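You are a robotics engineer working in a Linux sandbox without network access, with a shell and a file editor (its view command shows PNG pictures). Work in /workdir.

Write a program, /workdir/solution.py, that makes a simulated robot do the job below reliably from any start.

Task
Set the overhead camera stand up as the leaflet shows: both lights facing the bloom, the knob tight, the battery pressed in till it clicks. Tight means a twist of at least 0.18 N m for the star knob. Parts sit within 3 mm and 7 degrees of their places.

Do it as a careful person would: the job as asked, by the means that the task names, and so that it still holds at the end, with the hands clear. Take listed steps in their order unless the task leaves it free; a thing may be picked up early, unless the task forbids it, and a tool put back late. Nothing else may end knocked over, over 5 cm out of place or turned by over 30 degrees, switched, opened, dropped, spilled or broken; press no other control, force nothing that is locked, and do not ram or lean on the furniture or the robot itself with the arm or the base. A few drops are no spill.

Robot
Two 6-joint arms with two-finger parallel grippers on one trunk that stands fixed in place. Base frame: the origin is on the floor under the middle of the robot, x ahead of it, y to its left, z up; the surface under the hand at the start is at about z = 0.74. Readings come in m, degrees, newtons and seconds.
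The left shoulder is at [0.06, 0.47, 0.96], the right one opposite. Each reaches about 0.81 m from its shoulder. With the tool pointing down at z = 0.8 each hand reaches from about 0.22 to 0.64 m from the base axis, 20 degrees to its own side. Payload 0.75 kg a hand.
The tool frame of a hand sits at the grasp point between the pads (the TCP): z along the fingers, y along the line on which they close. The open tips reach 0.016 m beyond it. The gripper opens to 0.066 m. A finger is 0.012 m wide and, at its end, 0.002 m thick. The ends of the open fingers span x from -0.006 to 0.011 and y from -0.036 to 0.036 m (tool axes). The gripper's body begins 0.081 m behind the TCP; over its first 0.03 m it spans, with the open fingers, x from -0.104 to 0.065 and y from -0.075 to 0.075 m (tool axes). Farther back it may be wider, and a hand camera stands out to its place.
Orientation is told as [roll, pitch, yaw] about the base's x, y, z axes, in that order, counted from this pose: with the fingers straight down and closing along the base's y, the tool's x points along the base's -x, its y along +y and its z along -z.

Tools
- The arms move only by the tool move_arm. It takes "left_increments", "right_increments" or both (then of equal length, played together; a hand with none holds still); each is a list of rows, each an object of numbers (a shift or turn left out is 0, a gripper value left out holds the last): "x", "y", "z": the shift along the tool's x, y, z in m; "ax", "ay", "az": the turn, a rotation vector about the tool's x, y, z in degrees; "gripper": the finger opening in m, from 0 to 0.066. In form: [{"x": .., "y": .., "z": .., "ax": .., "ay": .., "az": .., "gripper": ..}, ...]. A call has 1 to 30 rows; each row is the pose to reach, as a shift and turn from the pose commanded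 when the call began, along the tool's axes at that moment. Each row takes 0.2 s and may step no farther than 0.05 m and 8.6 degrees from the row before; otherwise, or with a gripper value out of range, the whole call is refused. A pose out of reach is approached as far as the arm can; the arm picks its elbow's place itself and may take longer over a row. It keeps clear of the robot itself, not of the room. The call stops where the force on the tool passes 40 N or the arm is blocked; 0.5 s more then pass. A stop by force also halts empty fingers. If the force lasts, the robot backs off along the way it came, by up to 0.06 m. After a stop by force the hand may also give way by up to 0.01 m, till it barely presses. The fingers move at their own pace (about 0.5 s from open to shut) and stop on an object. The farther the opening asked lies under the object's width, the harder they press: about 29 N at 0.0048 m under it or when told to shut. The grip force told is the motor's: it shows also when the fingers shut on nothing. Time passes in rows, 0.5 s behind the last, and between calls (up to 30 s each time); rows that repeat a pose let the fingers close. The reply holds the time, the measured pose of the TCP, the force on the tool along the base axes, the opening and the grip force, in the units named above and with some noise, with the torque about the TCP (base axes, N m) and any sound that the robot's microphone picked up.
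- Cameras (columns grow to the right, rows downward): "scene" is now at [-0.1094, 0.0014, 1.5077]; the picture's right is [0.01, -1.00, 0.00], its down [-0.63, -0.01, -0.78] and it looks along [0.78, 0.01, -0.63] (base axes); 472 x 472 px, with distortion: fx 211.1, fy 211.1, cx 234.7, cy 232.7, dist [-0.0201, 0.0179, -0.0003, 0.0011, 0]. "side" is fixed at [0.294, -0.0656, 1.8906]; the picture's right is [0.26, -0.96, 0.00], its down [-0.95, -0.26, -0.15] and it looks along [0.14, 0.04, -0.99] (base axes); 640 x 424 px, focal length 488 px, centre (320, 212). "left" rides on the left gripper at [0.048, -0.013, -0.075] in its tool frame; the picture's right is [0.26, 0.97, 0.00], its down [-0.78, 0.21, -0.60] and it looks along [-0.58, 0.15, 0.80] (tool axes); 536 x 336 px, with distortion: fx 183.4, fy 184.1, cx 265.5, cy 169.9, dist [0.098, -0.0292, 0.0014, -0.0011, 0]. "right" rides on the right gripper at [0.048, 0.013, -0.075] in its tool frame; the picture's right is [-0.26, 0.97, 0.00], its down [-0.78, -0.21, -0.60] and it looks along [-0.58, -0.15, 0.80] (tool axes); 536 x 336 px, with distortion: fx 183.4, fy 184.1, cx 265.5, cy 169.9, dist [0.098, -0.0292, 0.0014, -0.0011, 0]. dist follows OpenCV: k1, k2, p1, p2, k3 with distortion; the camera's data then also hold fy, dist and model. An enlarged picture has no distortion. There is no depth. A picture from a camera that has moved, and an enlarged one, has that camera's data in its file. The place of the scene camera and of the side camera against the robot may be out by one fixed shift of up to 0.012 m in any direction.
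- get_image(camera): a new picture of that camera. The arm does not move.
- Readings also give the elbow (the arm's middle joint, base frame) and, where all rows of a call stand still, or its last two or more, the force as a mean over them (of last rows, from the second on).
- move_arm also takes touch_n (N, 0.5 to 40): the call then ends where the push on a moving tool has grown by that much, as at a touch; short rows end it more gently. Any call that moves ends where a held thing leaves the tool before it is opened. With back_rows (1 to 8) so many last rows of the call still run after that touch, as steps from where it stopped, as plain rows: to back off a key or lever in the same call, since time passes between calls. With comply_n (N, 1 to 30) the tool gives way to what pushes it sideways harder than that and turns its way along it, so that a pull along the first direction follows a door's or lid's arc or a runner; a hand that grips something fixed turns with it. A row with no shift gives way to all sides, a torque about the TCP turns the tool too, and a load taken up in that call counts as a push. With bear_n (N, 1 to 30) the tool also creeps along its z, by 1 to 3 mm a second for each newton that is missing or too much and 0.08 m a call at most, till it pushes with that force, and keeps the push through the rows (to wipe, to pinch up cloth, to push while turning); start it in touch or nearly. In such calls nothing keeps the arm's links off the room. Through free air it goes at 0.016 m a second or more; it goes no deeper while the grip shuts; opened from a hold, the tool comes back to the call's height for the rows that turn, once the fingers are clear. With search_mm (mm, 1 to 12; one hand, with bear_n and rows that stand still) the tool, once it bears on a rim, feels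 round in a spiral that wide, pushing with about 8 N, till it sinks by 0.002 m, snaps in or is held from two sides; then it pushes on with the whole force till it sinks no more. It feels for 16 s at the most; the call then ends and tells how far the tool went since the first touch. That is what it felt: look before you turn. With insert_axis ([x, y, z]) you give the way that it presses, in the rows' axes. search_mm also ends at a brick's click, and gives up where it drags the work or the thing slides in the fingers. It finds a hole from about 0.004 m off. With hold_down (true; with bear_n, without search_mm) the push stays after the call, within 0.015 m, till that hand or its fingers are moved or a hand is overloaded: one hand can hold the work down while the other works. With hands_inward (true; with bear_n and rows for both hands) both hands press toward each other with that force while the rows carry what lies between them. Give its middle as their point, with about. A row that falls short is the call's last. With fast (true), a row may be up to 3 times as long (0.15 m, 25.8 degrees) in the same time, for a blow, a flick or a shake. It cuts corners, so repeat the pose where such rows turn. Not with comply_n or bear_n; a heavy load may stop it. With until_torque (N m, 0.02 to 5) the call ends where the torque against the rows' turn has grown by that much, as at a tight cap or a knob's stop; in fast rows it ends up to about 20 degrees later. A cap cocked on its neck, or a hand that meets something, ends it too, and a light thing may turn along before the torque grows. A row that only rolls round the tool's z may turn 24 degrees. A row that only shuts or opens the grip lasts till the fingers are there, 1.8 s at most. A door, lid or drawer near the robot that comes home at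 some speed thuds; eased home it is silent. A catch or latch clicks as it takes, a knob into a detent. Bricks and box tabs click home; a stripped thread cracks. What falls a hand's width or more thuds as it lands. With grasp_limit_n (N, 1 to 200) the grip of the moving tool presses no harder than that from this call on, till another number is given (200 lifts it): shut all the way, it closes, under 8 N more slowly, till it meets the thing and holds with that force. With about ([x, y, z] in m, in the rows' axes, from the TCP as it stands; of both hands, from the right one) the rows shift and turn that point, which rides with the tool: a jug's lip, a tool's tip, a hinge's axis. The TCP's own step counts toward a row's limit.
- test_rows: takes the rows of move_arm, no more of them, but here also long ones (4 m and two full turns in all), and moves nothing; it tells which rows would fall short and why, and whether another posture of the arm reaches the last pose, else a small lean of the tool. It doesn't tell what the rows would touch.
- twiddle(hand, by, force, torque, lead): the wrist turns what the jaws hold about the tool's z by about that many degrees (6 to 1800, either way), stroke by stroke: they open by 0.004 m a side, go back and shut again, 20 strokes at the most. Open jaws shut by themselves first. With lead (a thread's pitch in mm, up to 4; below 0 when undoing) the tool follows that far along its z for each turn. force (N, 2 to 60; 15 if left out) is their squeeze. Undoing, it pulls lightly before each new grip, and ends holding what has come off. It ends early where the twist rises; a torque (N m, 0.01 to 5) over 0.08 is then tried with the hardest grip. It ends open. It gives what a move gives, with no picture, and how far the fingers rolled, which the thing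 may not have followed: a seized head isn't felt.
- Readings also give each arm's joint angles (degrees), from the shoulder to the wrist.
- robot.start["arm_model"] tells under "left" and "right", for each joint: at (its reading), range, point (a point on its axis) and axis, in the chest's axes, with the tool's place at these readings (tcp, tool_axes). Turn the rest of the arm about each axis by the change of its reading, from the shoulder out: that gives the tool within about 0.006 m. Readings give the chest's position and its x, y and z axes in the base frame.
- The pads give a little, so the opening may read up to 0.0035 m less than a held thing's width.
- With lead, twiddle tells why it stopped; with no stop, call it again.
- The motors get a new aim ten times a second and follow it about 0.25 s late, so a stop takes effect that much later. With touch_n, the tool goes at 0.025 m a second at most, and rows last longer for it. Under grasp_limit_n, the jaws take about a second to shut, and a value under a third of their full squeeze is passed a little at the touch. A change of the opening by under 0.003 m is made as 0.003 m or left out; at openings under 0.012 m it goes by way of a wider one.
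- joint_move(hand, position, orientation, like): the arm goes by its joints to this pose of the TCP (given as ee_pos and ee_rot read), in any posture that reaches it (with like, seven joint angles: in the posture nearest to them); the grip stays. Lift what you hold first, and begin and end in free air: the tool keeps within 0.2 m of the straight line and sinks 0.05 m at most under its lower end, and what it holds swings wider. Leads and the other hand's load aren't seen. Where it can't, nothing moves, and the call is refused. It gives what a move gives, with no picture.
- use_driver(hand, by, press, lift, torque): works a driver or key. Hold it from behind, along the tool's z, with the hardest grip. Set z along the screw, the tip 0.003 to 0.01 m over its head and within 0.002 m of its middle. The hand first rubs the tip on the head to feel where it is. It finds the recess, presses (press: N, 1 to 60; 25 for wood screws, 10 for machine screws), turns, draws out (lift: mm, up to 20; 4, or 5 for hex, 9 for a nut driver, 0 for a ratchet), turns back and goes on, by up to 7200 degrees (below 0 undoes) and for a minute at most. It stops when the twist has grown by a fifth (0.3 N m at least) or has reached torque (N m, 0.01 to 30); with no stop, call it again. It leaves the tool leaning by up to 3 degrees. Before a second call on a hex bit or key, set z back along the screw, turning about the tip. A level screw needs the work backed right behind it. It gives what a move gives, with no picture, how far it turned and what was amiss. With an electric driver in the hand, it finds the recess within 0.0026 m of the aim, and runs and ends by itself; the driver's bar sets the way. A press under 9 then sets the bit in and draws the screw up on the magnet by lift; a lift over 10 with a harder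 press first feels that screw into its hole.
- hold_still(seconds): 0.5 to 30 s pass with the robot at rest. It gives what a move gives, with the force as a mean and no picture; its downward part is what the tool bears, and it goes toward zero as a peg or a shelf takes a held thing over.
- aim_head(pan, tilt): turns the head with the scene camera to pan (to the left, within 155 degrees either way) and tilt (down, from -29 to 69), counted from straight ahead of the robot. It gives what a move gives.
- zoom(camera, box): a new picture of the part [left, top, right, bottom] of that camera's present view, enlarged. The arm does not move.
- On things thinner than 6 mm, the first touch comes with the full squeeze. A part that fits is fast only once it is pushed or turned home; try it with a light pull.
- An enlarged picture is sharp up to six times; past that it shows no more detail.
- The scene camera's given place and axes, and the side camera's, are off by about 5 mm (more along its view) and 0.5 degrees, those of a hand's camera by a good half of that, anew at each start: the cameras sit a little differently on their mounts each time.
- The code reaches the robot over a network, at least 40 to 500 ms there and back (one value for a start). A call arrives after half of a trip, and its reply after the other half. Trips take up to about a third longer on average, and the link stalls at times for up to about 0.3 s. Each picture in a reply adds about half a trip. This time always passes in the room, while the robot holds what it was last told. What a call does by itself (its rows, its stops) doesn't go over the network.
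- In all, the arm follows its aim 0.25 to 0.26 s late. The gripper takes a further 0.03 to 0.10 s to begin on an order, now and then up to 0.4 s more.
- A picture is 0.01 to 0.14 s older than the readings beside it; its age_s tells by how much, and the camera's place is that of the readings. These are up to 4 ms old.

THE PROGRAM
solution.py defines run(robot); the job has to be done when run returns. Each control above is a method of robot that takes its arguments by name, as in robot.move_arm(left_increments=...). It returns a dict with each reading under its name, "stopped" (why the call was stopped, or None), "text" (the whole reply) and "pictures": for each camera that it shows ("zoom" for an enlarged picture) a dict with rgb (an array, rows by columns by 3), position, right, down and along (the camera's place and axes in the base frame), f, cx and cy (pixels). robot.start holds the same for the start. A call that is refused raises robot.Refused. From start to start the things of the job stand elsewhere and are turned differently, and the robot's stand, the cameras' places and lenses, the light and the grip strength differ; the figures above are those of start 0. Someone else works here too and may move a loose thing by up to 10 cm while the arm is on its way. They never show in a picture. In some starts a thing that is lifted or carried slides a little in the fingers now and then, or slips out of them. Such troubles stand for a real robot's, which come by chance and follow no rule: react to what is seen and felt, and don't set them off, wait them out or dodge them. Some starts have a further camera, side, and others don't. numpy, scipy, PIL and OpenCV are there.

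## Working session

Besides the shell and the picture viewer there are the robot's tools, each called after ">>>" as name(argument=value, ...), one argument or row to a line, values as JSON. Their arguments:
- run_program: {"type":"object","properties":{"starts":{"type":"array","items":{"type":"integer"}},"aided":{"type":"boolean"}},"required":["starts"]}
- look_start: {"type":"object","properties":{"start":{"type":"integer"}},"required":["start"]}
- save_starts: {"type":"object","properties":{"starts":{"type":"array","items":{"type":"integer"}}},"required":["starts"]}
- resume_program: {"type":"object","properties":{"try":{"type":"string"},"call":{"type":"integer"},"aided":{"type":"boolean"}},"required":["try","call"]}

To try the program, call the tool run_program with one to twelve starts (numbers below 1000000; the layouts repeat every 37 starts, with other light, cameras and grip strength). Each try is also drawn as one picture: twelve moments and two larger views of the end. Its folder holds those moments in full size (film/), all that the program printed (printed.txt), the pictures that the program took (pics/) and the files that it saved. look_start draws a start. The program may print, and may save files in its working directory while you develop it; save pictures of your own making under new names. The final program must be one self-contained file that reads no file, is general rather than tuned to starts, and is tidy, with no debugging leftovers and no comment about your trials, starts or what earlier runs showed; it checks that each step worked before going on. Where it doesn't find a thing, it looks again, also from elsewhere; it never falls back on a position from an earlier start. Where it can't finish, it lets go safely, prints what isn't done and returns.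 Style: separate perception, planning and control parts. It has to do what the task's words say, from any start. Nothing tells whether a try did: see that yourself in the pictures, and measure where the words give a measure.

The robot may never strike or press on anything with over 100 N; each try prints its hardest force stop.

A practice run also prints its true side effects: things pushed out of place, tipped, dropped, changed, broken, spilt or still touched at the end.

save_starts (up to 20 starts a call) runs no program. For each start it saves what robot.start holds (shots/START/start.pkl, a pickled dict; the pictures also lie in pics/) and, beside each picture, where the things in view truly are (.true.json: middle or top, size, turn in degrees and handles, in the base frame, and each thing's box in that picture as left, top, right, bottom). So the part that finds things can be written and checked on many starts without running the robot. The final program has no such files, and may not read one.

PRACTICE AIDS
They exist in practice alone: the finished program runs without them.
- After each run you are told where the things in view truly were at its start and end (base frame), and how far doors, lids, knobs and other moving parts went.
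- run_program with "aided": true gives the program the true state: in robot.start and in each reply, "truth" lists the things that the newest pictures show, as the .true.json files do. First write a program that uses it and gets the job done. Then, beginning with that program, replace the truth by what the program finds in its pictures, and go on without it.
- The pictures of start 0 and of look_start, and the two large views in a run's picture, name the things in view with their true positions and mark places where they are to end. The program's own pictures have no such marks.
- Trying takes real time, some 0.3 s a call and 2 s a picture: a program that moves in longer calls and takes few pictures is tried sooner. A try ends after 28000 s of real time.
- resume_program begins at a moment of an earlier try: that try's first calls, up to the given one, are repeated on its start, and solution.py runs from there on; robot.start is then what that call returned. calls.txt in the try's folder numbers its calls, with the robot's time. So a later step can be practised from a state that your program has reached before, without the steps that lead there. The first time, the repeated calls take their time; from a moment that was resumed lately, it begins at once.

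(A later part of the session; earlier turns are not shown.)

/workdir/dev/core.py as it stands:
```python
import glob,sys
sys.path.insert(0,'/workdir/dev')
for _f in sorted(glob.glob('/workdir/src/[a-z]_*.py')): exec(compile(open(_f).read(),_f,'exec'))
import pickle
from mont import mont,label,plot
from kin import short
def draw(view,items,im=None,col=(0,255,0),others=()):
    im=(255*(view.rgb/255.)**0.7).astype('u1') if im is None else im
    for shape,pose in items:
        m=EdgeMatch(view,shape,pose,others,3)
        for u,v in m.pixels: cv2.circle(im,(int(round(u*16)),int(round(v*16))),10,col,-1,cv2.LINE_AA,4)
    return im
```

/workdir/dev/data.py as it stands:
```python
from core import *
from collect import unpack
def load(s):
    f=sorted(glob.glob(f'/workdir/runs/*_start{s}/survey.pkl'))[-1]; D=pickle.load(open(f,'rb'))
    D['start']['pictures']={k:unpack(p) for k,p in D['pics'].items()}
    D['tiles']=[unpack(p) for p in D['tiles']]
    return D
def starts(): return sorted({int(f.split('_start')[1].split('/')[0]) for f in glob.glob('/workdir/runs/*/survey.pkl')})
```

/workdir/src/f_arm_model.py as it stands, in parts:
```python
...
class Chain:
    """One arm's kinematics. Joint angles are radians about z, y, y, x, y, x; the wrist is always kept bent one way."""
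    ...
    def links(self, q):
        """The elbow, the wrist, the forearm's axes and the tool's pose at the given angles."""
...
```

View /tmp/a.png

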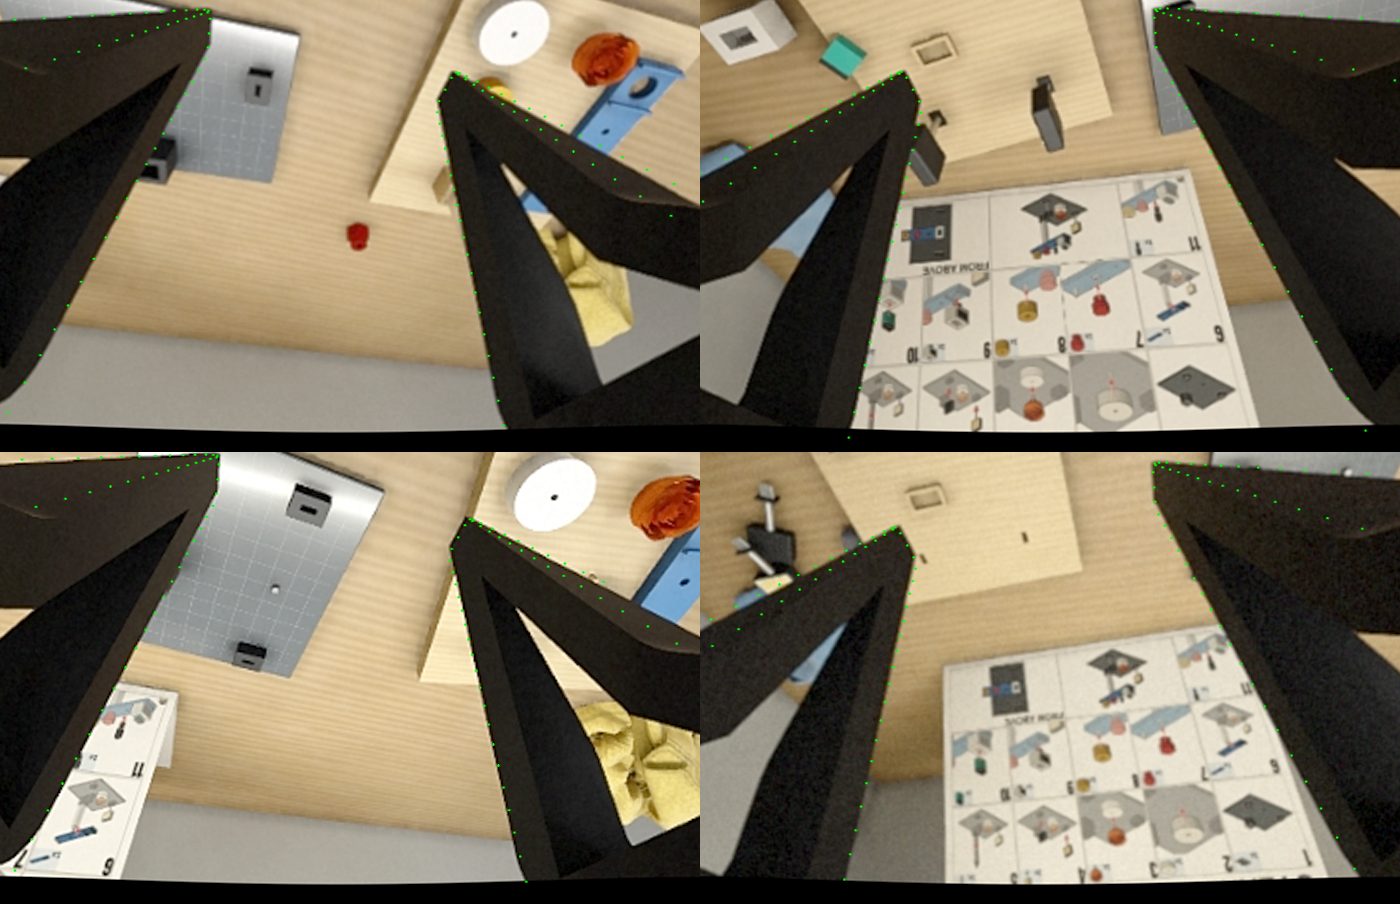

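```bash
cd /workdir/dev && cat > t_lag.py <<'E'
from data import *
np.set_printoptions(precision=2,suppress=True,linewidth=200)
R=[]
for s in starts():
    D=load(s)
    for h,k,q0,aim,q in D['lags']:
        c=Chain(D['start'],h); e,w,fore,T=c.links(q); side=rz(q[0])[:,1]; com=w+0.08*T[:3,2]
        tq=lambda ax,p,ms: sum(m*np.cross(r-p,-EZ)@ax for m,r in ms)
        hand=[(1,com)]; fa=hand+[(0.6,(e+w)/2)]; up=fa+[(0.9,e*.6+c.shoulder*.4)]
        g=np.array([0,tq(side,c.shoulder,up)/2.5,tq(side,e,fa)/1.6,tq(fore[:,0],w,hand)/.08,tq(fore[:,1],w,hand)/.08,0])
        if k=='g': R.append((s,h=='left',*(q-q0),*((q-aim)/DEG),*g,norm((w-c.shoulder)[:2])))
R=np.array(R)
for j in range(6):
    for sg in (1,-1):
        m=(R[:,2+j]*sg>2*DEG); X=np.c_[np.ones(m.sum()),R[m,14+j]]; y=R[m,8+j]; k=np.linalg.lstsq(X,y,rcond=None)[0]; r=y-X@k
        per=np.std([r[(R[m,0]==s)&(R[m,1]==h)].mean() for s in starts() for h in (0,1) if ((R[m,0]==s)&(R[m,1]==h)).any()])
        X2=np.c_[np.ones(m.sum()),R[m,20]]; k2=np.linalg.lstsq(X2,y,rcond=None)[0]
        print(j,sg,m.sum(),k,'res %.2f perarm %.2f'%(r.std(),per),'| reach',k2,'%.2f'%(y-X2@k2).std(),'g range',R[m,14+j].min().round(2),R[m,14+j].max().round(2))
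E
python3 t_lag.py
```

```text
0 1 238 [-0.16  0.  ] res 0.15 perarm 0.06 | reach [-0.15 -0.02] 0.15 g range 0.0 0.0
0 -1 217 [0.15 0.  ] res 0.14 perarm 0.06 | reach [ 0.15 -0.  ] 0.14 g range 0.0 0.0
1 1 217 [-0.27  1.75] res 0.24 perarm 0.11 | reach [-0.41  1.43] 0.24 g range 0.07 0.39
1 -1 236 [0.67 5.86] res 0.20 perarm 0.09 | reach [0.16 4.96] 0.21 g range -0.02 0.37
2 1 220 [-0.89  3.4 ] res 0.21 perarm 0.09 | reach [-0.16  0.29] 0.21 g range 0.22 0.27
2 -1 234 [ 1.23 -1.88] res 0.39 perarm 0.13 | reach [0.68 0.22] 0.39 g range 0.21 0.27
3 1 215 [-0.12  0.56] res 0.16 perarm 0.08 | reach [-0.2  -0.06] 0.20 g range -0.69 0.47
3 -1 230 [0.13 0.5 ] res 0.17 perarm 0.08 | reach [ 0.24 -0.05] 0.20 g range -0.4 0.68
4 1 230 [-0.19  0.37] res 0.25 perarm 0.09 | reach [-0.17 -0.06] 0.26 g range -0.48 0.42
4 -1 225 [0.18 0.25] res 0.19 perarm 0.08 | reach [ 0.25 -0.02] 0.19 g range -0.29 0.52
5 1 228 [-0.21  0.  ] res 0.22 perarm 0.08 | reach [-0.22  0.01] 0.22 g range 0.0 0.0
5 -1 241 [0.22 0.  ] res 0.22 perarm 0.09 | reach [ 0.24 -0.05] 0.22 g range 0.0 0.0
```

```bash
cd /workdir && ls -la . src dev runs | head -150 && wc -l src/*
```

```text
.:
total 44
drwxr-xr-x  8 agent agent 4096 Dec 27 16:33 .
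drwxr-xr-x 22 root  root  4096 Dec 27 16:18 ..
drwxr-xr-x  3 agent agent 4096 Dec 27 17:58 dev
drwxr-xr-x  2 agent agent 4096 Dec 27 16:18 pics
drwxr-xr-x 33 agent agent 4096 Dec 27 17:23 runs
drwxr-xr-x 57 agent agent 4096 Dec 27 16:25 shots
-rw-r--r--  1 agent agent   81 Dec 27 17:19 solution.py
drwxr-xr-x  2 agent agent 4096 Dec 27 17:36 src
drwxr-xr-x  3 agent agent 4096 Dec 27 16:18 start0
-rw-r--r--  1 agent agent 1022 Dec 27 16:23 tab.py

dev:
total 128
drwxr-xr-x 3 agent agent 4096 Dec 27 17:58 .
drwxr-xr-x 8 agent agent 4096 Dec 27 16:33 ..
drwxr-xr-x 2 agent agent 4096 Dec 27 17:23 __pycache__
-rw-r--r-- 1 agent agent 4077 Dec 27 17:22 collect.py
-rw-r--r-- 1 agent agent 2314 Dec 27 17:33 colstat.py
-rw-r--r-- 1 agent agent  532 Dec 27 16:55 core.py
-rw-r--r-- 1 agent agent  406 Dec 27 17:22 data.py
-rw-r--r-- 1 agent agent 8672 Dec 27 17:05 exp.py
-rw-r--r-- 1 agent agent 4046 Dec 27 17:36 fitdims.py
-rw-r--r-- 1 agent agent 1072 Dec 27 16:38 fr.py
-rw-r--r-- 1 agent agent 1673 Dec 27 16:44 fr2.py
-rw-r--r-- 1 agent agent  904 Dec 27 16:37 hid.py
-rw-r--r-- 1 agent agent  383 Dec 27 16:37 hid2.py
-rw-r--r-- 1 agent agent 3036 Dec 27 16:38 hid3.py
-rw-r--r-- 1 agent agent 2958 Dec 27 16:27 kin.py
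-rw-r--r-- 1 agent agent  442 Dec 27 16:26 mini.py
-rw-r--r-- 1 agent agent 1380 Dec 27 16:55 mont.py
-rw-r--r-- 1 agent agent 3387 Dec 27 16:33 param_models.py
-rw-r--r-- 1 agent agent  491 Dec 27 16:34 rec.py
-rw-r--r-- 1 agent agent 1390 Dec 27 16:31 rect.py
-rw-r--r-- 1 agent agent  419 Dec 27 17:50 t_cal0.py
-rw-r--r-- 1 agent agent 1436 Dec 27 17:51 t_cal1.py
-rw-r--r-- 1 agent agent 2265 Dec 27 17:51 t_cal2.py
-rw-r--r-- 1 agent agent  812 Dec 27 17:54 t_cal3.py
-rw-r--r-- 1 agent agent  946 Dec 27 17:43 t_dbg.py
-rw-r--r-- 1 agent agent 1576 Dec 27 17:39 t_find.py
-rw-r--r-- 1 agent agent 1214 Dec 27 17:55 t_fing.py
-rw-r--r-- 1 agent agent 1163 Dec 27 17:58 t_lag.py
-rw-r--r-- 1 agent agent 1654 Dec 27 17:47 t_look.py
-rw-r--r-- 1 agent agent  823 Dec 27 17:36 t_slab.py

runs:
total 132
drwxr-xr-x 33 agent agent 4096 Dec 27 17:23 .
drwxr-xr-x  8 agent agent 4096 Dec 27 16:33 ..
drwxr-xr-x  4 agent agent 4096 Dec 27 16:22 003_start0
drwxr-xr-x  4 agent agent 4096 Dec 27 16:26 005_start29
drwxr-xr-x  4 agent agent 4096 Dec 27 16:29 006_start10
drwxr-xr-x  4 agent agent 4096 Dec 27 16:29 006_start29
drwxr-xr-x  4 agent agent 4096 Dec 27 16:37 007_start18
drwxr-xr-x  4 agent agent 4096 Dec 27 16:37 007_start55
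drwxr-xr-x  4 agent agent 4096 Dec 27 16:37 007_start9
drwxr-xr-x  4 agent agent 4096 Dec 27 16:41 008_start22
drwxr-xr-x  4 agent agent 4096 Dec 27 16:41 008_start34
drwxr-xr-x  4 agent agent 4096 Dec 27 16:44 009_start22
drwxr-xr-x  4 agent agent 4096 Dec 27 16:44 009_start34
drwxr-xr-x  4 agent agent 4096 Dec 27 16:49 010_start9
drwxr-xr-x  4 agent agent 4096 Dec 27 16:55 011_start9
drwxr-xr-x  4 agent agent 4096 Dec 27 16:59 012_start9
drwxr-xr-x  4 agent agent 4096 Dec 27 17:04 013_start9
drwxr-xr-x  4 agent agent 4096 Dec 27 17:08 014_start9
drwxr-xr-x  4 agent agent 4096 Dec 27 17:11 015_start9
drwxr-xr-x  4 agent agent 4096 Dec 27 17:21 016_start10
drwxr-xr-x  4 agent agent 4096 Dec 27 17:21 016_start8
drwxr-xr-x  4 agent agent 4096 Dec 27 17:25 017_start11
drwxr-xr-x  4 agent agent 4096 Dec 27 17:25 017_start12
drwxr-xr-x  4 agent agent 4096 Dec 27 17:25 017_start18
drwxr-xr-x  4 agent agent 4096 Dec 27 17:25 017_start20
drwxr-xr-x  4 agent agent 4096 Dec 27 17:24 017_start22
drwxr-xr-x  4 agent agent 4096 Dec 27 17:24 017_start23
drwxr-xr-x  4 agent agent 4096 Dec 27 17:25 017_start24
drwxr-xr-x  4 agent agent 4096 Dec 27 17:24 017_start27
drwxr-xr-x  4 agent agent 4096 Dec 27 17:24 017_start29
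drwxr-xr-x  4 agent agent 4096 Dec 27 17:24 017_start31
drwxr-xr-x  4 agent agent 4096 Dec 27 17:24 017_start34
drwxr-xr-x  4 agent agent 4096 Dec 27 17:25 017_start4

src:
total 88
drwxr-xr-x 2 agent agent  4096 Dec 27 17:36 .
drwxr-xr-x 8 agent agent  4096 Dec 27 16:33 ..
-rw-r--r-- 1 agent agent  3566 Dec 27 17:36 a_geometry.py
-rw-r--r-- 1 agent agent 10952 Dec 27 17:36 b_shapes.py
-rw-r--r-- 1 agent agent 10397 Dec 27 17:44 c_kit.py
-rw-r--r-- 1 agent agent 11945 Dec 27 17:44 d_vision.py
-rw-r--r-- 1 agent agent 17361 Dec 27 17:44 e_search.py
-rw-r--r-- 1 agent agent  8752 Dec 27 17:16 f_arm_model.py
-rw-r--r-- 1 agent agent  6569 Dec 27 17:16 h_control.py
  137 src/a_geometry.py
  206 src/b_shapes.py
  220 src/c_kit.py
  226 src/d_vision.py
  306 src/e_search.py
  170 src/f_arm_model.py
  128 src/h_control.py
 1393 total
```

```bash
cd /workdir && cat src/a_geometry.py src/b_shapes.py
```

```text
"""Sets up the overhead camera stand: finds every part, turns it upright if need be, and fits it in the leaflet's order."""
import copy
import functools
import itertools
from dataclasses import dataclass, field

import cv2
import numpy as np
from scipy import sparse
from scipy.linalg import block_diag
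from scipy.sparse.csgraph import dijkstra
from scipy.spatial import ConvexHull, cKDTree
from scipy.spatial.transform import Rotation

# ======================================================================================================================
# Geometry: poses are 4 x 4 matrices, lengths are metres
# ======================================================================================================================

MM = 0.001
DEG = np.pi / 180
TABLE = 0.74
EX, EY, EZ = np.eye(3)
inv = np.linalg.inv
norm = np.linalg.norm


def unit(v):
    return v / np.maximum(norm(v, axis=-1, keepdims=True), 1e-12)


def rot(vector):
    return cv2.Rodrigues(np.asarray(vector, float))[0]


def rotvec(R):
    return Rotation.from_matrix(R[:3, :3]).as_rotvec()


def rx(a):
    c, s = np.cos(a), np.sin(a)
    return np.array([[1, 0, 0], [0, c, -s], [0, s, c]])


def ry(a):
    c, s = np.cos(a), np.sin(a)
    return np.array([[c, 0, s], [0, 1, 0], [-s, 0, c]])


def rz(a):
    c, s = np.cos(a), np.sin(a)
    return np.array([[c, -s, 0], [s, c, 0], [0, 0, 1]])


def frame(R=None, p=(0, 0, 0)):
    T = np.eye(4)
    if R is not None:
        T[:3, :3] = R
    T[:3, 3] = p
    return T


def frames(rotations, positions):
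    T = np.tile(np.eye(4), (len(rotations), 1, 1))
    T[:, :3, :3], T[:, :3, 3] = rotations, positions
    return T


def apply(T, points):
    return points @ T[:3, :3].T + T[:3, 3]


def apply_all(poses, points):
    """The same points under each of many poses."""
    return points @ poses[:, :3, :3].transpose(0, 2, 1) + poses[:, None, :3, 3]


def at(*millimetres, turn=0.0):
    return frame(rz(turn), np.array(millimetres) * MM)


def moved(T, shift):
    T = T.copy()
    T[..., :3, 3] += shift
    return T


def backed(T, distance):
    """T drawn back along its own z."""
    return moved(T, -distance * T[..., :3, 2])


def nudged(T, step):
    """T shifted by step[:3] and turned about its own origin by step[3:], both along the outer axes."""
    return frame(rot(step[3:]) @ T[:3, :3], T[:3, 3] + step[:3])


def offset(A, B):
    """The step that nudges A onto B."""
    return np.r_[B[:3, 3] - A[:3, 3], rotvec(B[:3, :3] @ A[:3, :3].T)]


def swing(a, b):
    """The least rotation that takes direction a to direction b."""
    axis = np.cross(a, b)
    if norm(axis) < 1e-9 and a @ b < 0:
        return rot(np.pi * unit(np.cross(a, EX if abs(a[0]) < 0.9 else EY)))
    return rot(unit(axis) * np.arctan2(norm(axis), a @ b))


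def angle(a, b):
    return np.arctan2(norm(np.cross(a, b)), a @ b)


def heading(T):
    return np.arctan2(T[1, 0] - T[0, 1], T[0, 0] + T[1, 1])


def wrap(a, period=2 * np.pi):
    return (a + period / 2) % period - period / 2


def ramp(value, zero, one):
    return np.clip((value - zero) / (one - zero), 0, 1)


def directions(count):
    """Unit vectors spread evenly over the sphere."""
    z, turn = 1 - (2 * np.arange(count) + 1) / count, np.arange(count) * np.pi * (3 - np.sqrt(5))
    return np.c_[np.sqrt(1 - z * z) * np.cos(turn), np.sqrt(1 - z * z) * np.sin(turn), z]


def thinned(points, spacing):
    return points[np.unique(np.round(points / spacing), axis=0, return_index=True)[1]]


class Setback(Exception):
    """A step went wrong and has to be tried again."""


# ======================================================================================================================
# Shapes: convex solids and the lines that show on them (built from dimensions in mm)
# ======================================================================================================================

SIGHT_LINES = directions(120)


class Solid:
    """A convex body with one colour."""

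    def __init__(self, corners, colour):
        self.corners, self.colour = np.asarray(corners, float), colour
        self.hull = ConvexHull(self.corners)
        planes = self.hull.equations
        self.planes = planes[np.unique(planes.round(6), axis=0, return_index=True)[1]]
        self.middle = (self.corners.min(0) + self.corners.max(0)) / 2
        self.radius = norm(self.corners - self.middle, axis=1).max()

    def distance(self, points):
        """Negative inside; outside, never more than the true distance."""
        return (points @ self.planes[:, :3].T + self.planes[:, 3]).max(-1)

    def hides(self, eye, points, slack):
        """Which of the points cannot be seen from the eye, with the solid shrunk by the slack."""
        at_eye = self.planes[:, :3] @ eye + self.planes[:, 3] + slack
        at_point = points @ self.planes[:, :3].T + self.planes[:, 3] + slack
        rate = at_point - at_eye
        crossing = -at_eye / np.where(np.abs(rate) < 1e-12, 1e-12, rate)
        enter = np.where(rate < 0, crossing, 0).max(1)
        leave = np.where(rate >= 0, crossing, 1).min(1)
        return np.maximum(enter, 0) < np.minimum(leave, 1)


class Shape:
    """A rigid thing: solids, sharp edges, round flanks whose outline depends on the view, and coloured patches."""

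    NEAR = 30 * MM

    def __init__(self, spacing=2.0):
        self.spacing, self.soft = spacing * MM, None
        self.solids, self.flanks, self.patches = [], [], []
        self.edge_points, self.edge_tangents = np.zeros((0, 3)), np.zeros((0, 3))

    def _edge(self, points, tangents):
        self.edge_points = np.vstack([self.edge_points, points])
        self.edge_tangents = np.vstack([self.edge_tangents, np.broadcast_to(tangents, points.shape)])
        return self

    def _fractions(self, length, least):
        count = max(least, int(round(length / self.spacing)))
        return (np.arange(count)[:, None] + 0.5) / count

    def line(self, a, b):
        a, b = np.array(a) * MM, np.array(b) * MM
        return self._edge(a + self._fractions(norm(b - a), 2) * (b - a), unit(b - a))

    def loop(self, corners):
        for a, b in zip(corners, np.roll(corners, -1, axis=0)):
            self.line(a, b)
        return self

    def rectangle(self, size, z, at=(0, 0)):
        signs = ((1, 1), (-1, 1), (-1, -1), (1, -1))
        return self.loop([(at[0] + i * size[0] / 2, at[1] + j * size[1] / 2, z) for i, j in signs])

    def circle(self, diameter, z, at=(0, 0)):
        a = 2 * np.pi * self._fractions(np.pi * diameter * MM, 12)
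        out = np.hstack([np.cos(a), np.sin(a), 0 * a])
        return self._edge((out * diameter / 2 + (*at, z)) * MM, np.cross(EZ, out))

    def prism(self, outline, heights, colour, foot=True):
        low, high = ([(x, y, z) for x, y in outline] for z in heights)
        self.solids.append(Solid(np.array(low + high) * MM, colour))
        for a, b in zip(low, high):
            self.line(a, b)
        return self.loop(high).loop(low) if foot else self.loop(high)

    def lofted(self, sections, colour='dark'):
        """A convex body through rectangular sections, each given as (z, x range, y range)."""
        rings = [[(xs[i], ys[j], z) for i, j in ((0, 0), (0, 1), (1, 1), (1, 0))] for z, xs, ys in sections]
        self.solids.append(Solid(np.vstack(rings) * MM, colour))
        for ring, following in zip(rings, rings[1:]):
            for a, b in zip(ring, following):
                self.line(a, b)
        return self.loop(rings[0]).loop(rings[-1])

    def box(self, size, heights, colour, at=(0, 0), foot=True):
        signs = ((1, 1), (-1, 1), (-1, -1), (1, -1))
        return self.prism([(at[0] + i * size[0] / 2, at[1] + j * size[1] / 2) for i, j in signs], heights, colour, foot)

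    def turned(self, profile, colour, at=(0, 0), rims=(0, -1)):
        """A convex body of revolution about z from (diameter, z) pairs; rims says which of them show as circles."""
        a = np.arange(20) * np.pi / 10
        self.solids.append(Solid([np.array([at[0] + d / 2 * np.cos(t), at[1] + d / 2 * np.sin(t), z]) * MM
                                  for d, z in profile for t in a], colour))
        for (d0, z0), (d1, z1) in zip(profile, profile[1:]):
            self.flanks.append(np.array([*at, d0 / 2, z0, d1 / 2, z1]) * MM)
        for i in rims:
            self.circle(*profile[i], at)
        return self

    def cylinder(self, diameter, heights, colour, at=(0, 0), rims=(0, -1)):
        return self.turned([(diameter, z) for z in heights], colour, at, rims)

    def soft_box(self, size, heights, radius, colour):
        """A box with rounded edges: only its outline is sharp."""
        half = np.array([size[0] / 2, size[1] / 2, (heights[1] - heights[0]) / 2]) - radius
        middle = np.array([0, 0, np.mean(heights)])
        signs = np.array(list(itertools.product((-1, 1), repeat=3)))
        bulges = np.vstack([np.eye(3), unit(1 - np.eye(3))])
        self.solids.append(Solid([(middle + s * (half + radius * b)) * MM for s in signs for b in bulges], colour))
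        self.soft = (middle * MM, half * MM, radius * MM)
        return self

    def patch(self, low, high, colour):
        """The surface within this box has a colour of its own."""
        self.patches.append((np.array(low) * MM, np.array(high) * MM, colour))
        return self

    def edges(self, eye):
        """Points and directions of all lines that may show from the eye (given in the shape's frame)."""
        points, tangents = [self.edge_points], [self.edge_tangents]
        for x, y, r0, z0, r1, z1 in self.flanks:
            away = np.hypot(eye[0] - x, eye[1] - y)
            cosine = (r0 + (r1 - r0) * (eye[2] - z0) / (z1 - z0)) / max(away, 1e-9)
            for side in (-1, 1) if abs(cosine) < 1 else ():
                a = np.arctan2(eye[1] - y, eye[0] - x) + side * np.arccos(cosine)
                low, high = (np.array([x + r * np.cos(a), y + r * np.sin(a), z]) for r, z in ((r0, z0), (r1, z1)))
                points.append(low + self._fractions(norm(high - low), 1) * (high - low))
                tangents.append(np.broadcast_to(unit(high - low), points[-1].shape))
        if self.soft:
            middle, half, radius = self.soft
            for axis, i, j in itertools.product(range(3), (-1, 1), (-1, 1)):
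                along, corner = np.eye(3)[axis], np.roll([0, i, j], axis)
                centre = middle + corner * half
                out = unit(np.cross(along, eye - centre))
                out = out * np.sign(out @ corner)
                if (out * corner).min() >= 0:
                    points.append(centre + radius * out + (2 * self._fractions(2 * half[axis], 2) - 1) * half * along)
                    tangents.append(np.broadcast_to(along, points[-1].shape))
        return np.vstack(points), np.vstack(tangents)

    def hides(self, eye, points, slack=0.15 * MM):
        hidden = np.zeros(len(points), bool)
        rays = points - eye
        lengths = np.maximum((rays * rays).sum(1), 1e-12)
        for solid in self.solids:
            reach = np.clip(rays @ (solid.middle - eye) / lengths, 0, 1)
            near = ~hidden & (norm(eye + reach[:, None] * rays - solid.middle, axis=1) < solid.radius)
            if near.any():
                hidden[near] = solid.hides(eye, points[near], slack)
        return hidden

    def distance(self, points):
        return np.min([solid.distance(points) for solid in self.solids], axis=0)

    def nearest(self, points):
        """The least distance to any of the points, or NEAR if they are all farther off."""
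        points = points[((points > self.low - self.NEAR) & (points < self.high + self.NEAR)).all(1)]
        return min(self.distance(points).min(), self.NEAR) if len(points) else self.NEAR

    def finish(self, samples=500):
        """Spreads sample points, with normals, areas and colours, evenly over the outer surface."""
        self.corners = np.vstack([solid.corners for solid in self.solids])
        cloud = [self.corners, self.edge_points]
        self.corners = self.corners[ConvexHull(self.corners).vertices]
        self.low, self.high = self.corners.min(0), self.corners.max(0)
        self.middle = (self.low + self.high) / 2
        self.radius = norm(self.corners - self.middle, axis=1).max()
        faces = np.vstack([solid.corners[solid.hull.simplices] for solid in self.solids])
        normals = np.vstack([solid.hull.equations[:, :3] for solid in self.solids])
        colours = np.concatenate([[solid.colour] * len(solid.hull.simplices) for solid in self.solids]).astype(object)
        areas = np.cumsum(norm(np.cross(faces[:, 1] - faces[:, 0], faces[:, 2] - faces[:, 0]), axis=1)) / 2
        index = np.arange(samples) + 0.5
        face = np.searchsorted(areas, index / samples * areas[-1])
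        weights = np.outer(index, (0.7548776662, 0.5698402910)) % 1
        weights = np.where(weights.sum(1, keepdims=True) > 1, 1 - weights, weights)
        points = faces[face, 0] + np.einsum('nk,nkd->nd', weights, faces[face, 1:] - faces[face, :1])
        normals, colours = normals[face], colours[face]
        for low, high, colour in self.patches:
            colours[((points >= low - 1e-5) & (points <= high + 1e-5)).all(1)] = colour
        outer = self.distance(points + 0.2 * MM * normals) > 0
        self.skin, self.skin_normals, self.skin_colours = points[outer], normals[outer], colours[outer]
        self.skin_area = areas[-1] / samples
        self.cloud = thinned(np.vstack(cloud + [self.skin]), 3.5 * MM)
        self.outline = np.vstack([self.corners, self.skin[::8]])
        return self

    def exposure(self):
        """For each of the sight lines, which points of the skin are not covered by another of the solids."""
        lifted = self.skin + 0.3 * MM * self.skin_normals
        return np.array([~self.hides(self.middle + line, lifted) | (self.skin_normals @ line < 0.1) for line in SIGHT_LINES])


def clearance(bodies, obstacles):
    """The least gap between two lists of (shape, pose) pairs, up to Shape.NEAR; negative where they overlap."""
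    least = Shape.NEAR
    for (a, pose_a), (b, pose_b) in itertools.product(bodies, obstacles):
        middle = (apply(pose_a, a.middle) - pose_b[:3, 3]) @ pose_b[:3, :3]
        if norm(middle - np.clip(middle, b.low, b.high)) < a.radius + least:
            between = inv(pose_b) @ pose_a
            least = min(least, b.nearest(apply(between, a.cloud)), a.nearest(apply(inv(between), b.cloud)))
    return least
```

```bash
cd /workdir && cat src/c_kit.py
```

```text
# ======================================================================================================================
# The kit: each part's shape, where it can be gripped, and where the leaflet puts it (dimensions in mm)
# ======================================================================================================================

@dataclass
class Pinch:
    """A place for the fingertips: its middle, the line on which they close, and the part's width there."""
    point: tuple
    axis: np.ndarray
    width: float
    cost: float = 0.0
    depths: tuple = (6, 1.5)


@dataclass(eq=False)
class Kind:
    """What is known of a sort of part. Its z runs up from its foot as it sits in the finished stand."""
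    shape: Shape
    folds: int = 1              # turns about z that leave it the same; 0 for a round part
    rests: tuple = ()           # which of its directions point up as it lies steadily
    pinches: tuple = ()
    entry: float = 0.0          # how far above its place it first meets the stand
    squeeze: float = 200        # newtons
    reversible: bool = False    # either end may be up
    crispness: float = 1.0      # how far its edges can be relied on

    def twins(self, steps=12):
        """The changes of pose that make no difference."""
        count = self.folds or steps
        turns = [frame(rz(2 * np.pi * i / count)) for i in range(count)]
        flip = frame(rx(np.pi), self.shape.high[2] * EZ)
        return np.array(turns + [flip @ turn for turn in turns if self.reversible])

    def lies(self):
        """All directions that may point up, steadily or not, leaving out those that look alike."""
        lies, twins = [], self.twins()[:, :3, :3]
        for up in (*self.rests, EZ, -EZ, EY, -EY, EX, -EX):
            if all((twins @ up @ other).max() < 0.95 for other in lies):
                lies.append(up)
        return lies

    def like(self, pose, other):
        """The twin of the pose that is turned most like the other pose."""
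        twins = pose @ self.twins(1)
        if not self.folds:
            twins = np.array([twin @ frame(rz(heading(inv(twin) @ other))) for twin in twins])
        return twins[np.einsum('nij,ij->n', twins[:, :3, :3], other[:3, :3]).argmax()]

    def gap(self, pose, other):
        """How far apart the part's middles are at two poses, and how far it is turned between them."""
        pose = self.like(pose, other)
        return norm(apply(pose, self.shape.middle) - apply(other, self.shape.middle)), norm(offset(pose, other)[3:])

    def same(self, pose, other, shift, turn):
        return bool(np.all(np.less(self.gap(pose, other), (shift, turn))))


def around(z, width, cost=0.0, count=6, first=0.0, **options):
    return [Pinch((0, 0, z), rz(first + np.pi * i / count) @ EX, width, cost, **options) for i in range(count)]


def with_sockets(shape):
    shape.spacing = 2 * MM
    shape.box((35, 35), (10, 45), 'dark', (0, 65), foot=False).rectangle((21, 21), 45, (0, 65))
    for x in (-96, 96):
        shape.box((23, 31), (10, 26), 'dark', (x, -40), foot=False).rectangle((5, 13), 26, (x, -40))
    return shape.cylinder(6, (10, 16), 'steel', (0, -40), rims=(1,))


def base_kind():
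    shape = with_sockets(Shape(4).box((250, 190), (0, 10), 'plate', foot=False))
    pinches = [Pinch((0, 65, 29), axis, 35, depths=(8,)) for axis in (EX, EY)]
    pinches += [Pinch((x, -40, 20), axis, width, 2, (4,)) for x in (-96, 96) for axis, width in ((EX, 23), (EY, 31))]
    return Kind(shape.finish(900), pinches=pinches)


def parts_board_kind():
    shape = Shape(5).box((240, 280), (0, 18), 'board', foot=False)
    shape.spacing = 2.5 * MM
    shape.box((31, 31), (18, 48), 'board', (40, 80), foot=False)
    for place in ((75, -25), (-5, -20)):
        shape.cylinder(5, (18, 26), 'board', place, rims=(1,))
    return Kind(shape.finish(900))


def gear_board_kind():
    shape = Shape(5).box((230, 260), (0, 18), 'board', foot=False)
    shape.spacing = 2.5 * MM
    shape.box((39, 25), (18, 26), 'board', (25, 0), foot=False).circle(26, 18, (-55, -65)).circle(8, 18, (70, -75))
    return Kind(shape.rectangle((5, 13), 18, (-60, 70)).rectangle((5, 13), 18, (60, 70)).finish(900))


def plinth_kind():
    shape = Shape(2.5).cylinder(56, (0, 20), 'white').circle(5, 20).circle(7, 0)
    pinches = around(11, 56) + [Pinch((x, 0, 10), EZ, 20, 0.5) for x in (0, -14, 14)]
    return Kind(shape.finish(), 0, (EZ, -EZ, EY), pinches, entry=6 * MM)


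def bloom_kind():
    shape = Shape(1.5).cylinder(4, (0, 13), 'stalk', rims=(0,))
    shape.turned([(12, 13), (36, 22), (45, 34), (43, 42), (26, 48)], 'petal', rims=())
    return Kind(shape.finish(), 0, (-EZ, unit(np.array([0, 1, 0.8]))), around(35, 44), entry=13 * MM, squeeze=10,
                crispness=0.2)


def light_kind():
    shape = Shape(1.5).box((4, 12), (0, 14), 'steel').box((14, 20), (14, 18), 'dark')
    shape.cylinder(8, (18, 54), 'steel', rims=()).soft_box((16, 46), (54, 94), 3, 'dark')
    shape.loop([(8, -20.3, 56.8), (8, 20.3, 56.8), (8, 20.3, 91.2), (8, -20.3, 91.2)])
    shape.patch((7.9, -20.3, 56.8), (8, 20.3, 91.2), 'led')
    pinches = [Pinch((0, 0, z), axis, width, cost) for z, cost in ((66, 0), (80, 0.2)) for axis, width in ((EX, 16), (EY, 46))]
    return Kind(shape.finish(), 1, (EX, -EX, -EZ), pinches + around(40, 8, 0.8, 2), entry=14 * MM)


def column_kind():
    shape = Shape(3).box((20, 20), (0, 150), 'mirror')
    shape.spacing = 1.5 * MM
    shape.box((12, 12), (150, 161), 'steel', foot=False).cylinder(6, (161, 175), 'steel', rims=(1,))
    pinches = around(60, 20, 0, 2, depths=(6,)) + around(80, 20, 0.4, 2, depths=(6,)) + around(115, 20, 1.5, 2, depths=(6,))
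    return Kind(shape.finish(), 4, (EX,), pinches, entry=35 * MM)


def boom_kind():
    shape = Shape(3).box((48, 205), (0, 12), 'blue')
    shape.spacing = 2 * MM
    for y in (-98.3, -56.7):
        shape.box((48, 4), (12, 18), 'blue', (0, y), foot=False)
    for z in (0, 12):
        shape.circle(25, z, (0, -77.5)).rectangle((13, 13), z, (0, 27.5))
    shape.circle(7, 12, (0, -24.5)).cylinder(7, (12, 28), 'steel', (0, 83.5), rims=(1,))
    pinches = [Pinch((0, y, 7), EX, 48, abs(y - 18) / 25, (5, 2)) for y in (18, 5, -12, 38)]
    return Kind(shape.finish(700), 1, (EZ,), pinches, entry=11 * MM)


def knob_kind():
    corners = [(16.5 * np.cos(a), 16.5 * np.sin(a)) for a in np.arange(6) * np.pi / 3]
    shape = Shape(1.5).cylinder(24, (0, 14), 'red').circle(6, 0).prism(corners, (14, 27), 'red')
    pinches = around(20.5, 30, 0, 3, np.pi / 6) + around(20.5, 32, 0.6, 3) + around(8, 24, 0.5)
    return Kind(shape.finish(), 6, (EZ, -EZ, EY), pinches, entry=13 * MM)


def weight_kind():
    shape = Shape(2).cylinder(36, (0, 20), 'brass').circle(8, 0).circle(8, 20)
    pinches = around(10, 36, depths=(5, 1.5)) + [Pinch((0, y, 10), EZ, 20, 0.5) for y in (-10, 10)]
    return Kind(shape.finish(), 0, (EZ,), pinches, entry=16 * MM, reversible=True)


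def camera_kind():
    shape = Shape(2).box((52, 36), (14, 46), 'white').cylinder(24, (0, 14), 'dark').rectangle((29, 15), 46)
    shape.loop([(-20.2, -18, 18), (20.2, -18, 18), (20.2, -18, 42), (-20.2, -18, 42)])
    shape.patch((-20.2, -18, 18), (20.2, -17.9, 42), 'dark').patch((-14.5, -7.5, 45.9), (14.5, 7.5, 46), 'hollow')
    pinches = [Pinch((0, 0, z), axis, width, cost) for z, cost in ((30, 0), (37, 0.2)) for axis, width in ((EX, 52), (EY, 36))]
    return Kind(shape.finish(), 1, (EZ, -EZ, EX, -EX, EY, -EY), pinches, entry=14 * MM)


def battery_kind():
    shape = Shape(1.5).box((28, 14), (0, 25), 'teal').box((28, 14), (25, 31), 'dark', foot=False)
    pinches = [Pinch((0, 0, z), axis, width, cost) for z, cost in ((21, 0), (16, 0.2)) for axis, width in ((EX, 28), (EY, 14))]
    return Kind(shape.finish(), 2, (EZ, -EZ, EX, EY), pinches, entry=21 * MM)


def microphone_kind():
    shape = Shape(1.5).turned([(4, 0), (6, 2), (6, 10)], 'steel', rims=(0,)).cylinder(14, (10, 32), 'dark', rims=(0,))
    shape.turned([(18, 32), (21, 34), (21, 53), (17, 57), (8, 60)], 'dark')
    return Kind(shape.finish(), 0, (unit(np.array([0, 1, 0.14])),), around(21, 14, 0.2) + around(42, 21), entry=10 * MM)


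KINDS = {'base': base_kind(), 'parts board': parts_board_kind(), 'gear board': gear_board_kind(),
         'plinth': plinth_kind(), 'bloom': bloom_kind(), 'light': light_kind(), 'column': column_kind(),
         'boom': boom_kind(), 'knob': knob_kind(), 'counterweight': weight_kind(), 'camera': camera_kind(),
         'battery': battery_kind(), 'microphone': microphone_kind()}
SLABS = ('base', 'parts board', 'gear board')
BOARDS, BOARD_HEIGHT = SLABS[1:], 18 * MM
SOCKETS = with_sockets(Shape()).finish(200)

# The leaflet's steps in order: the part, what it goes on, and its place there. The lights' faces are on their +x.
LEAFLET = (('plinth', 'base', at(0, -40, 10)),
           ('bloom', 'plinth', at(0, 0, 7)),
           ('light', 'base', at(96, -40, 12, turn=np.pi)),
           ('light', 'base', at(-96, -40, 12)),
           ('column', 'base', at(0, 65, 10)),
           ('boom', 'column', at(0, -27.5, 150)),
           ('knob', 'column', at(0, 0, 162)),
           ('counterweight', 'boom', at(0, 83.5, 12)),
           ('camera', 'boom', at(0, -77.5, -2)),
           ('battery', 'camera', at(0, 0, 25)),
           ('microphone', 'boom', at(0, -24.5, 2)))

# The holders on the boards, in which parts may stand.
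HOLDERS = {'plinth': [('parts board', at(75, -100, 18))],
           'bloom': [('parts board', at(-10, -100, 5))],
           'column': [('parts board', at(40, 80, 18))],
           'counterweight': [('parts board', at(75, -25, 18))],
           'knob': [('parts board', at(-5, -20, 18))],
           'light': [('gear board', at(x, 70, 4, turn=turn)) for x in (-60, 60) for turn in (0, np.pi)],
           'camera': [('gear board', at(-55, -65, 4, turn=turn)) for turn in np.arange(12) * np.pi / 6],
           'battery': [('gear board', at(25, 0, 18))],
           'microphone': [('gear board', at(70, -75, 8))]}


@dataclass(eq=False)
class Thing:
    name: str
    pose: np.ndarray = None     # None while it is not known where it is
    seated: bool = False

    @property
    def kind(self):
        return KINDS[self.name]

    @property
    def shape(self):
        return self.kind.shape

    @property
    def middle(self):
        return apply(self.pose, self.shape.middle)
```

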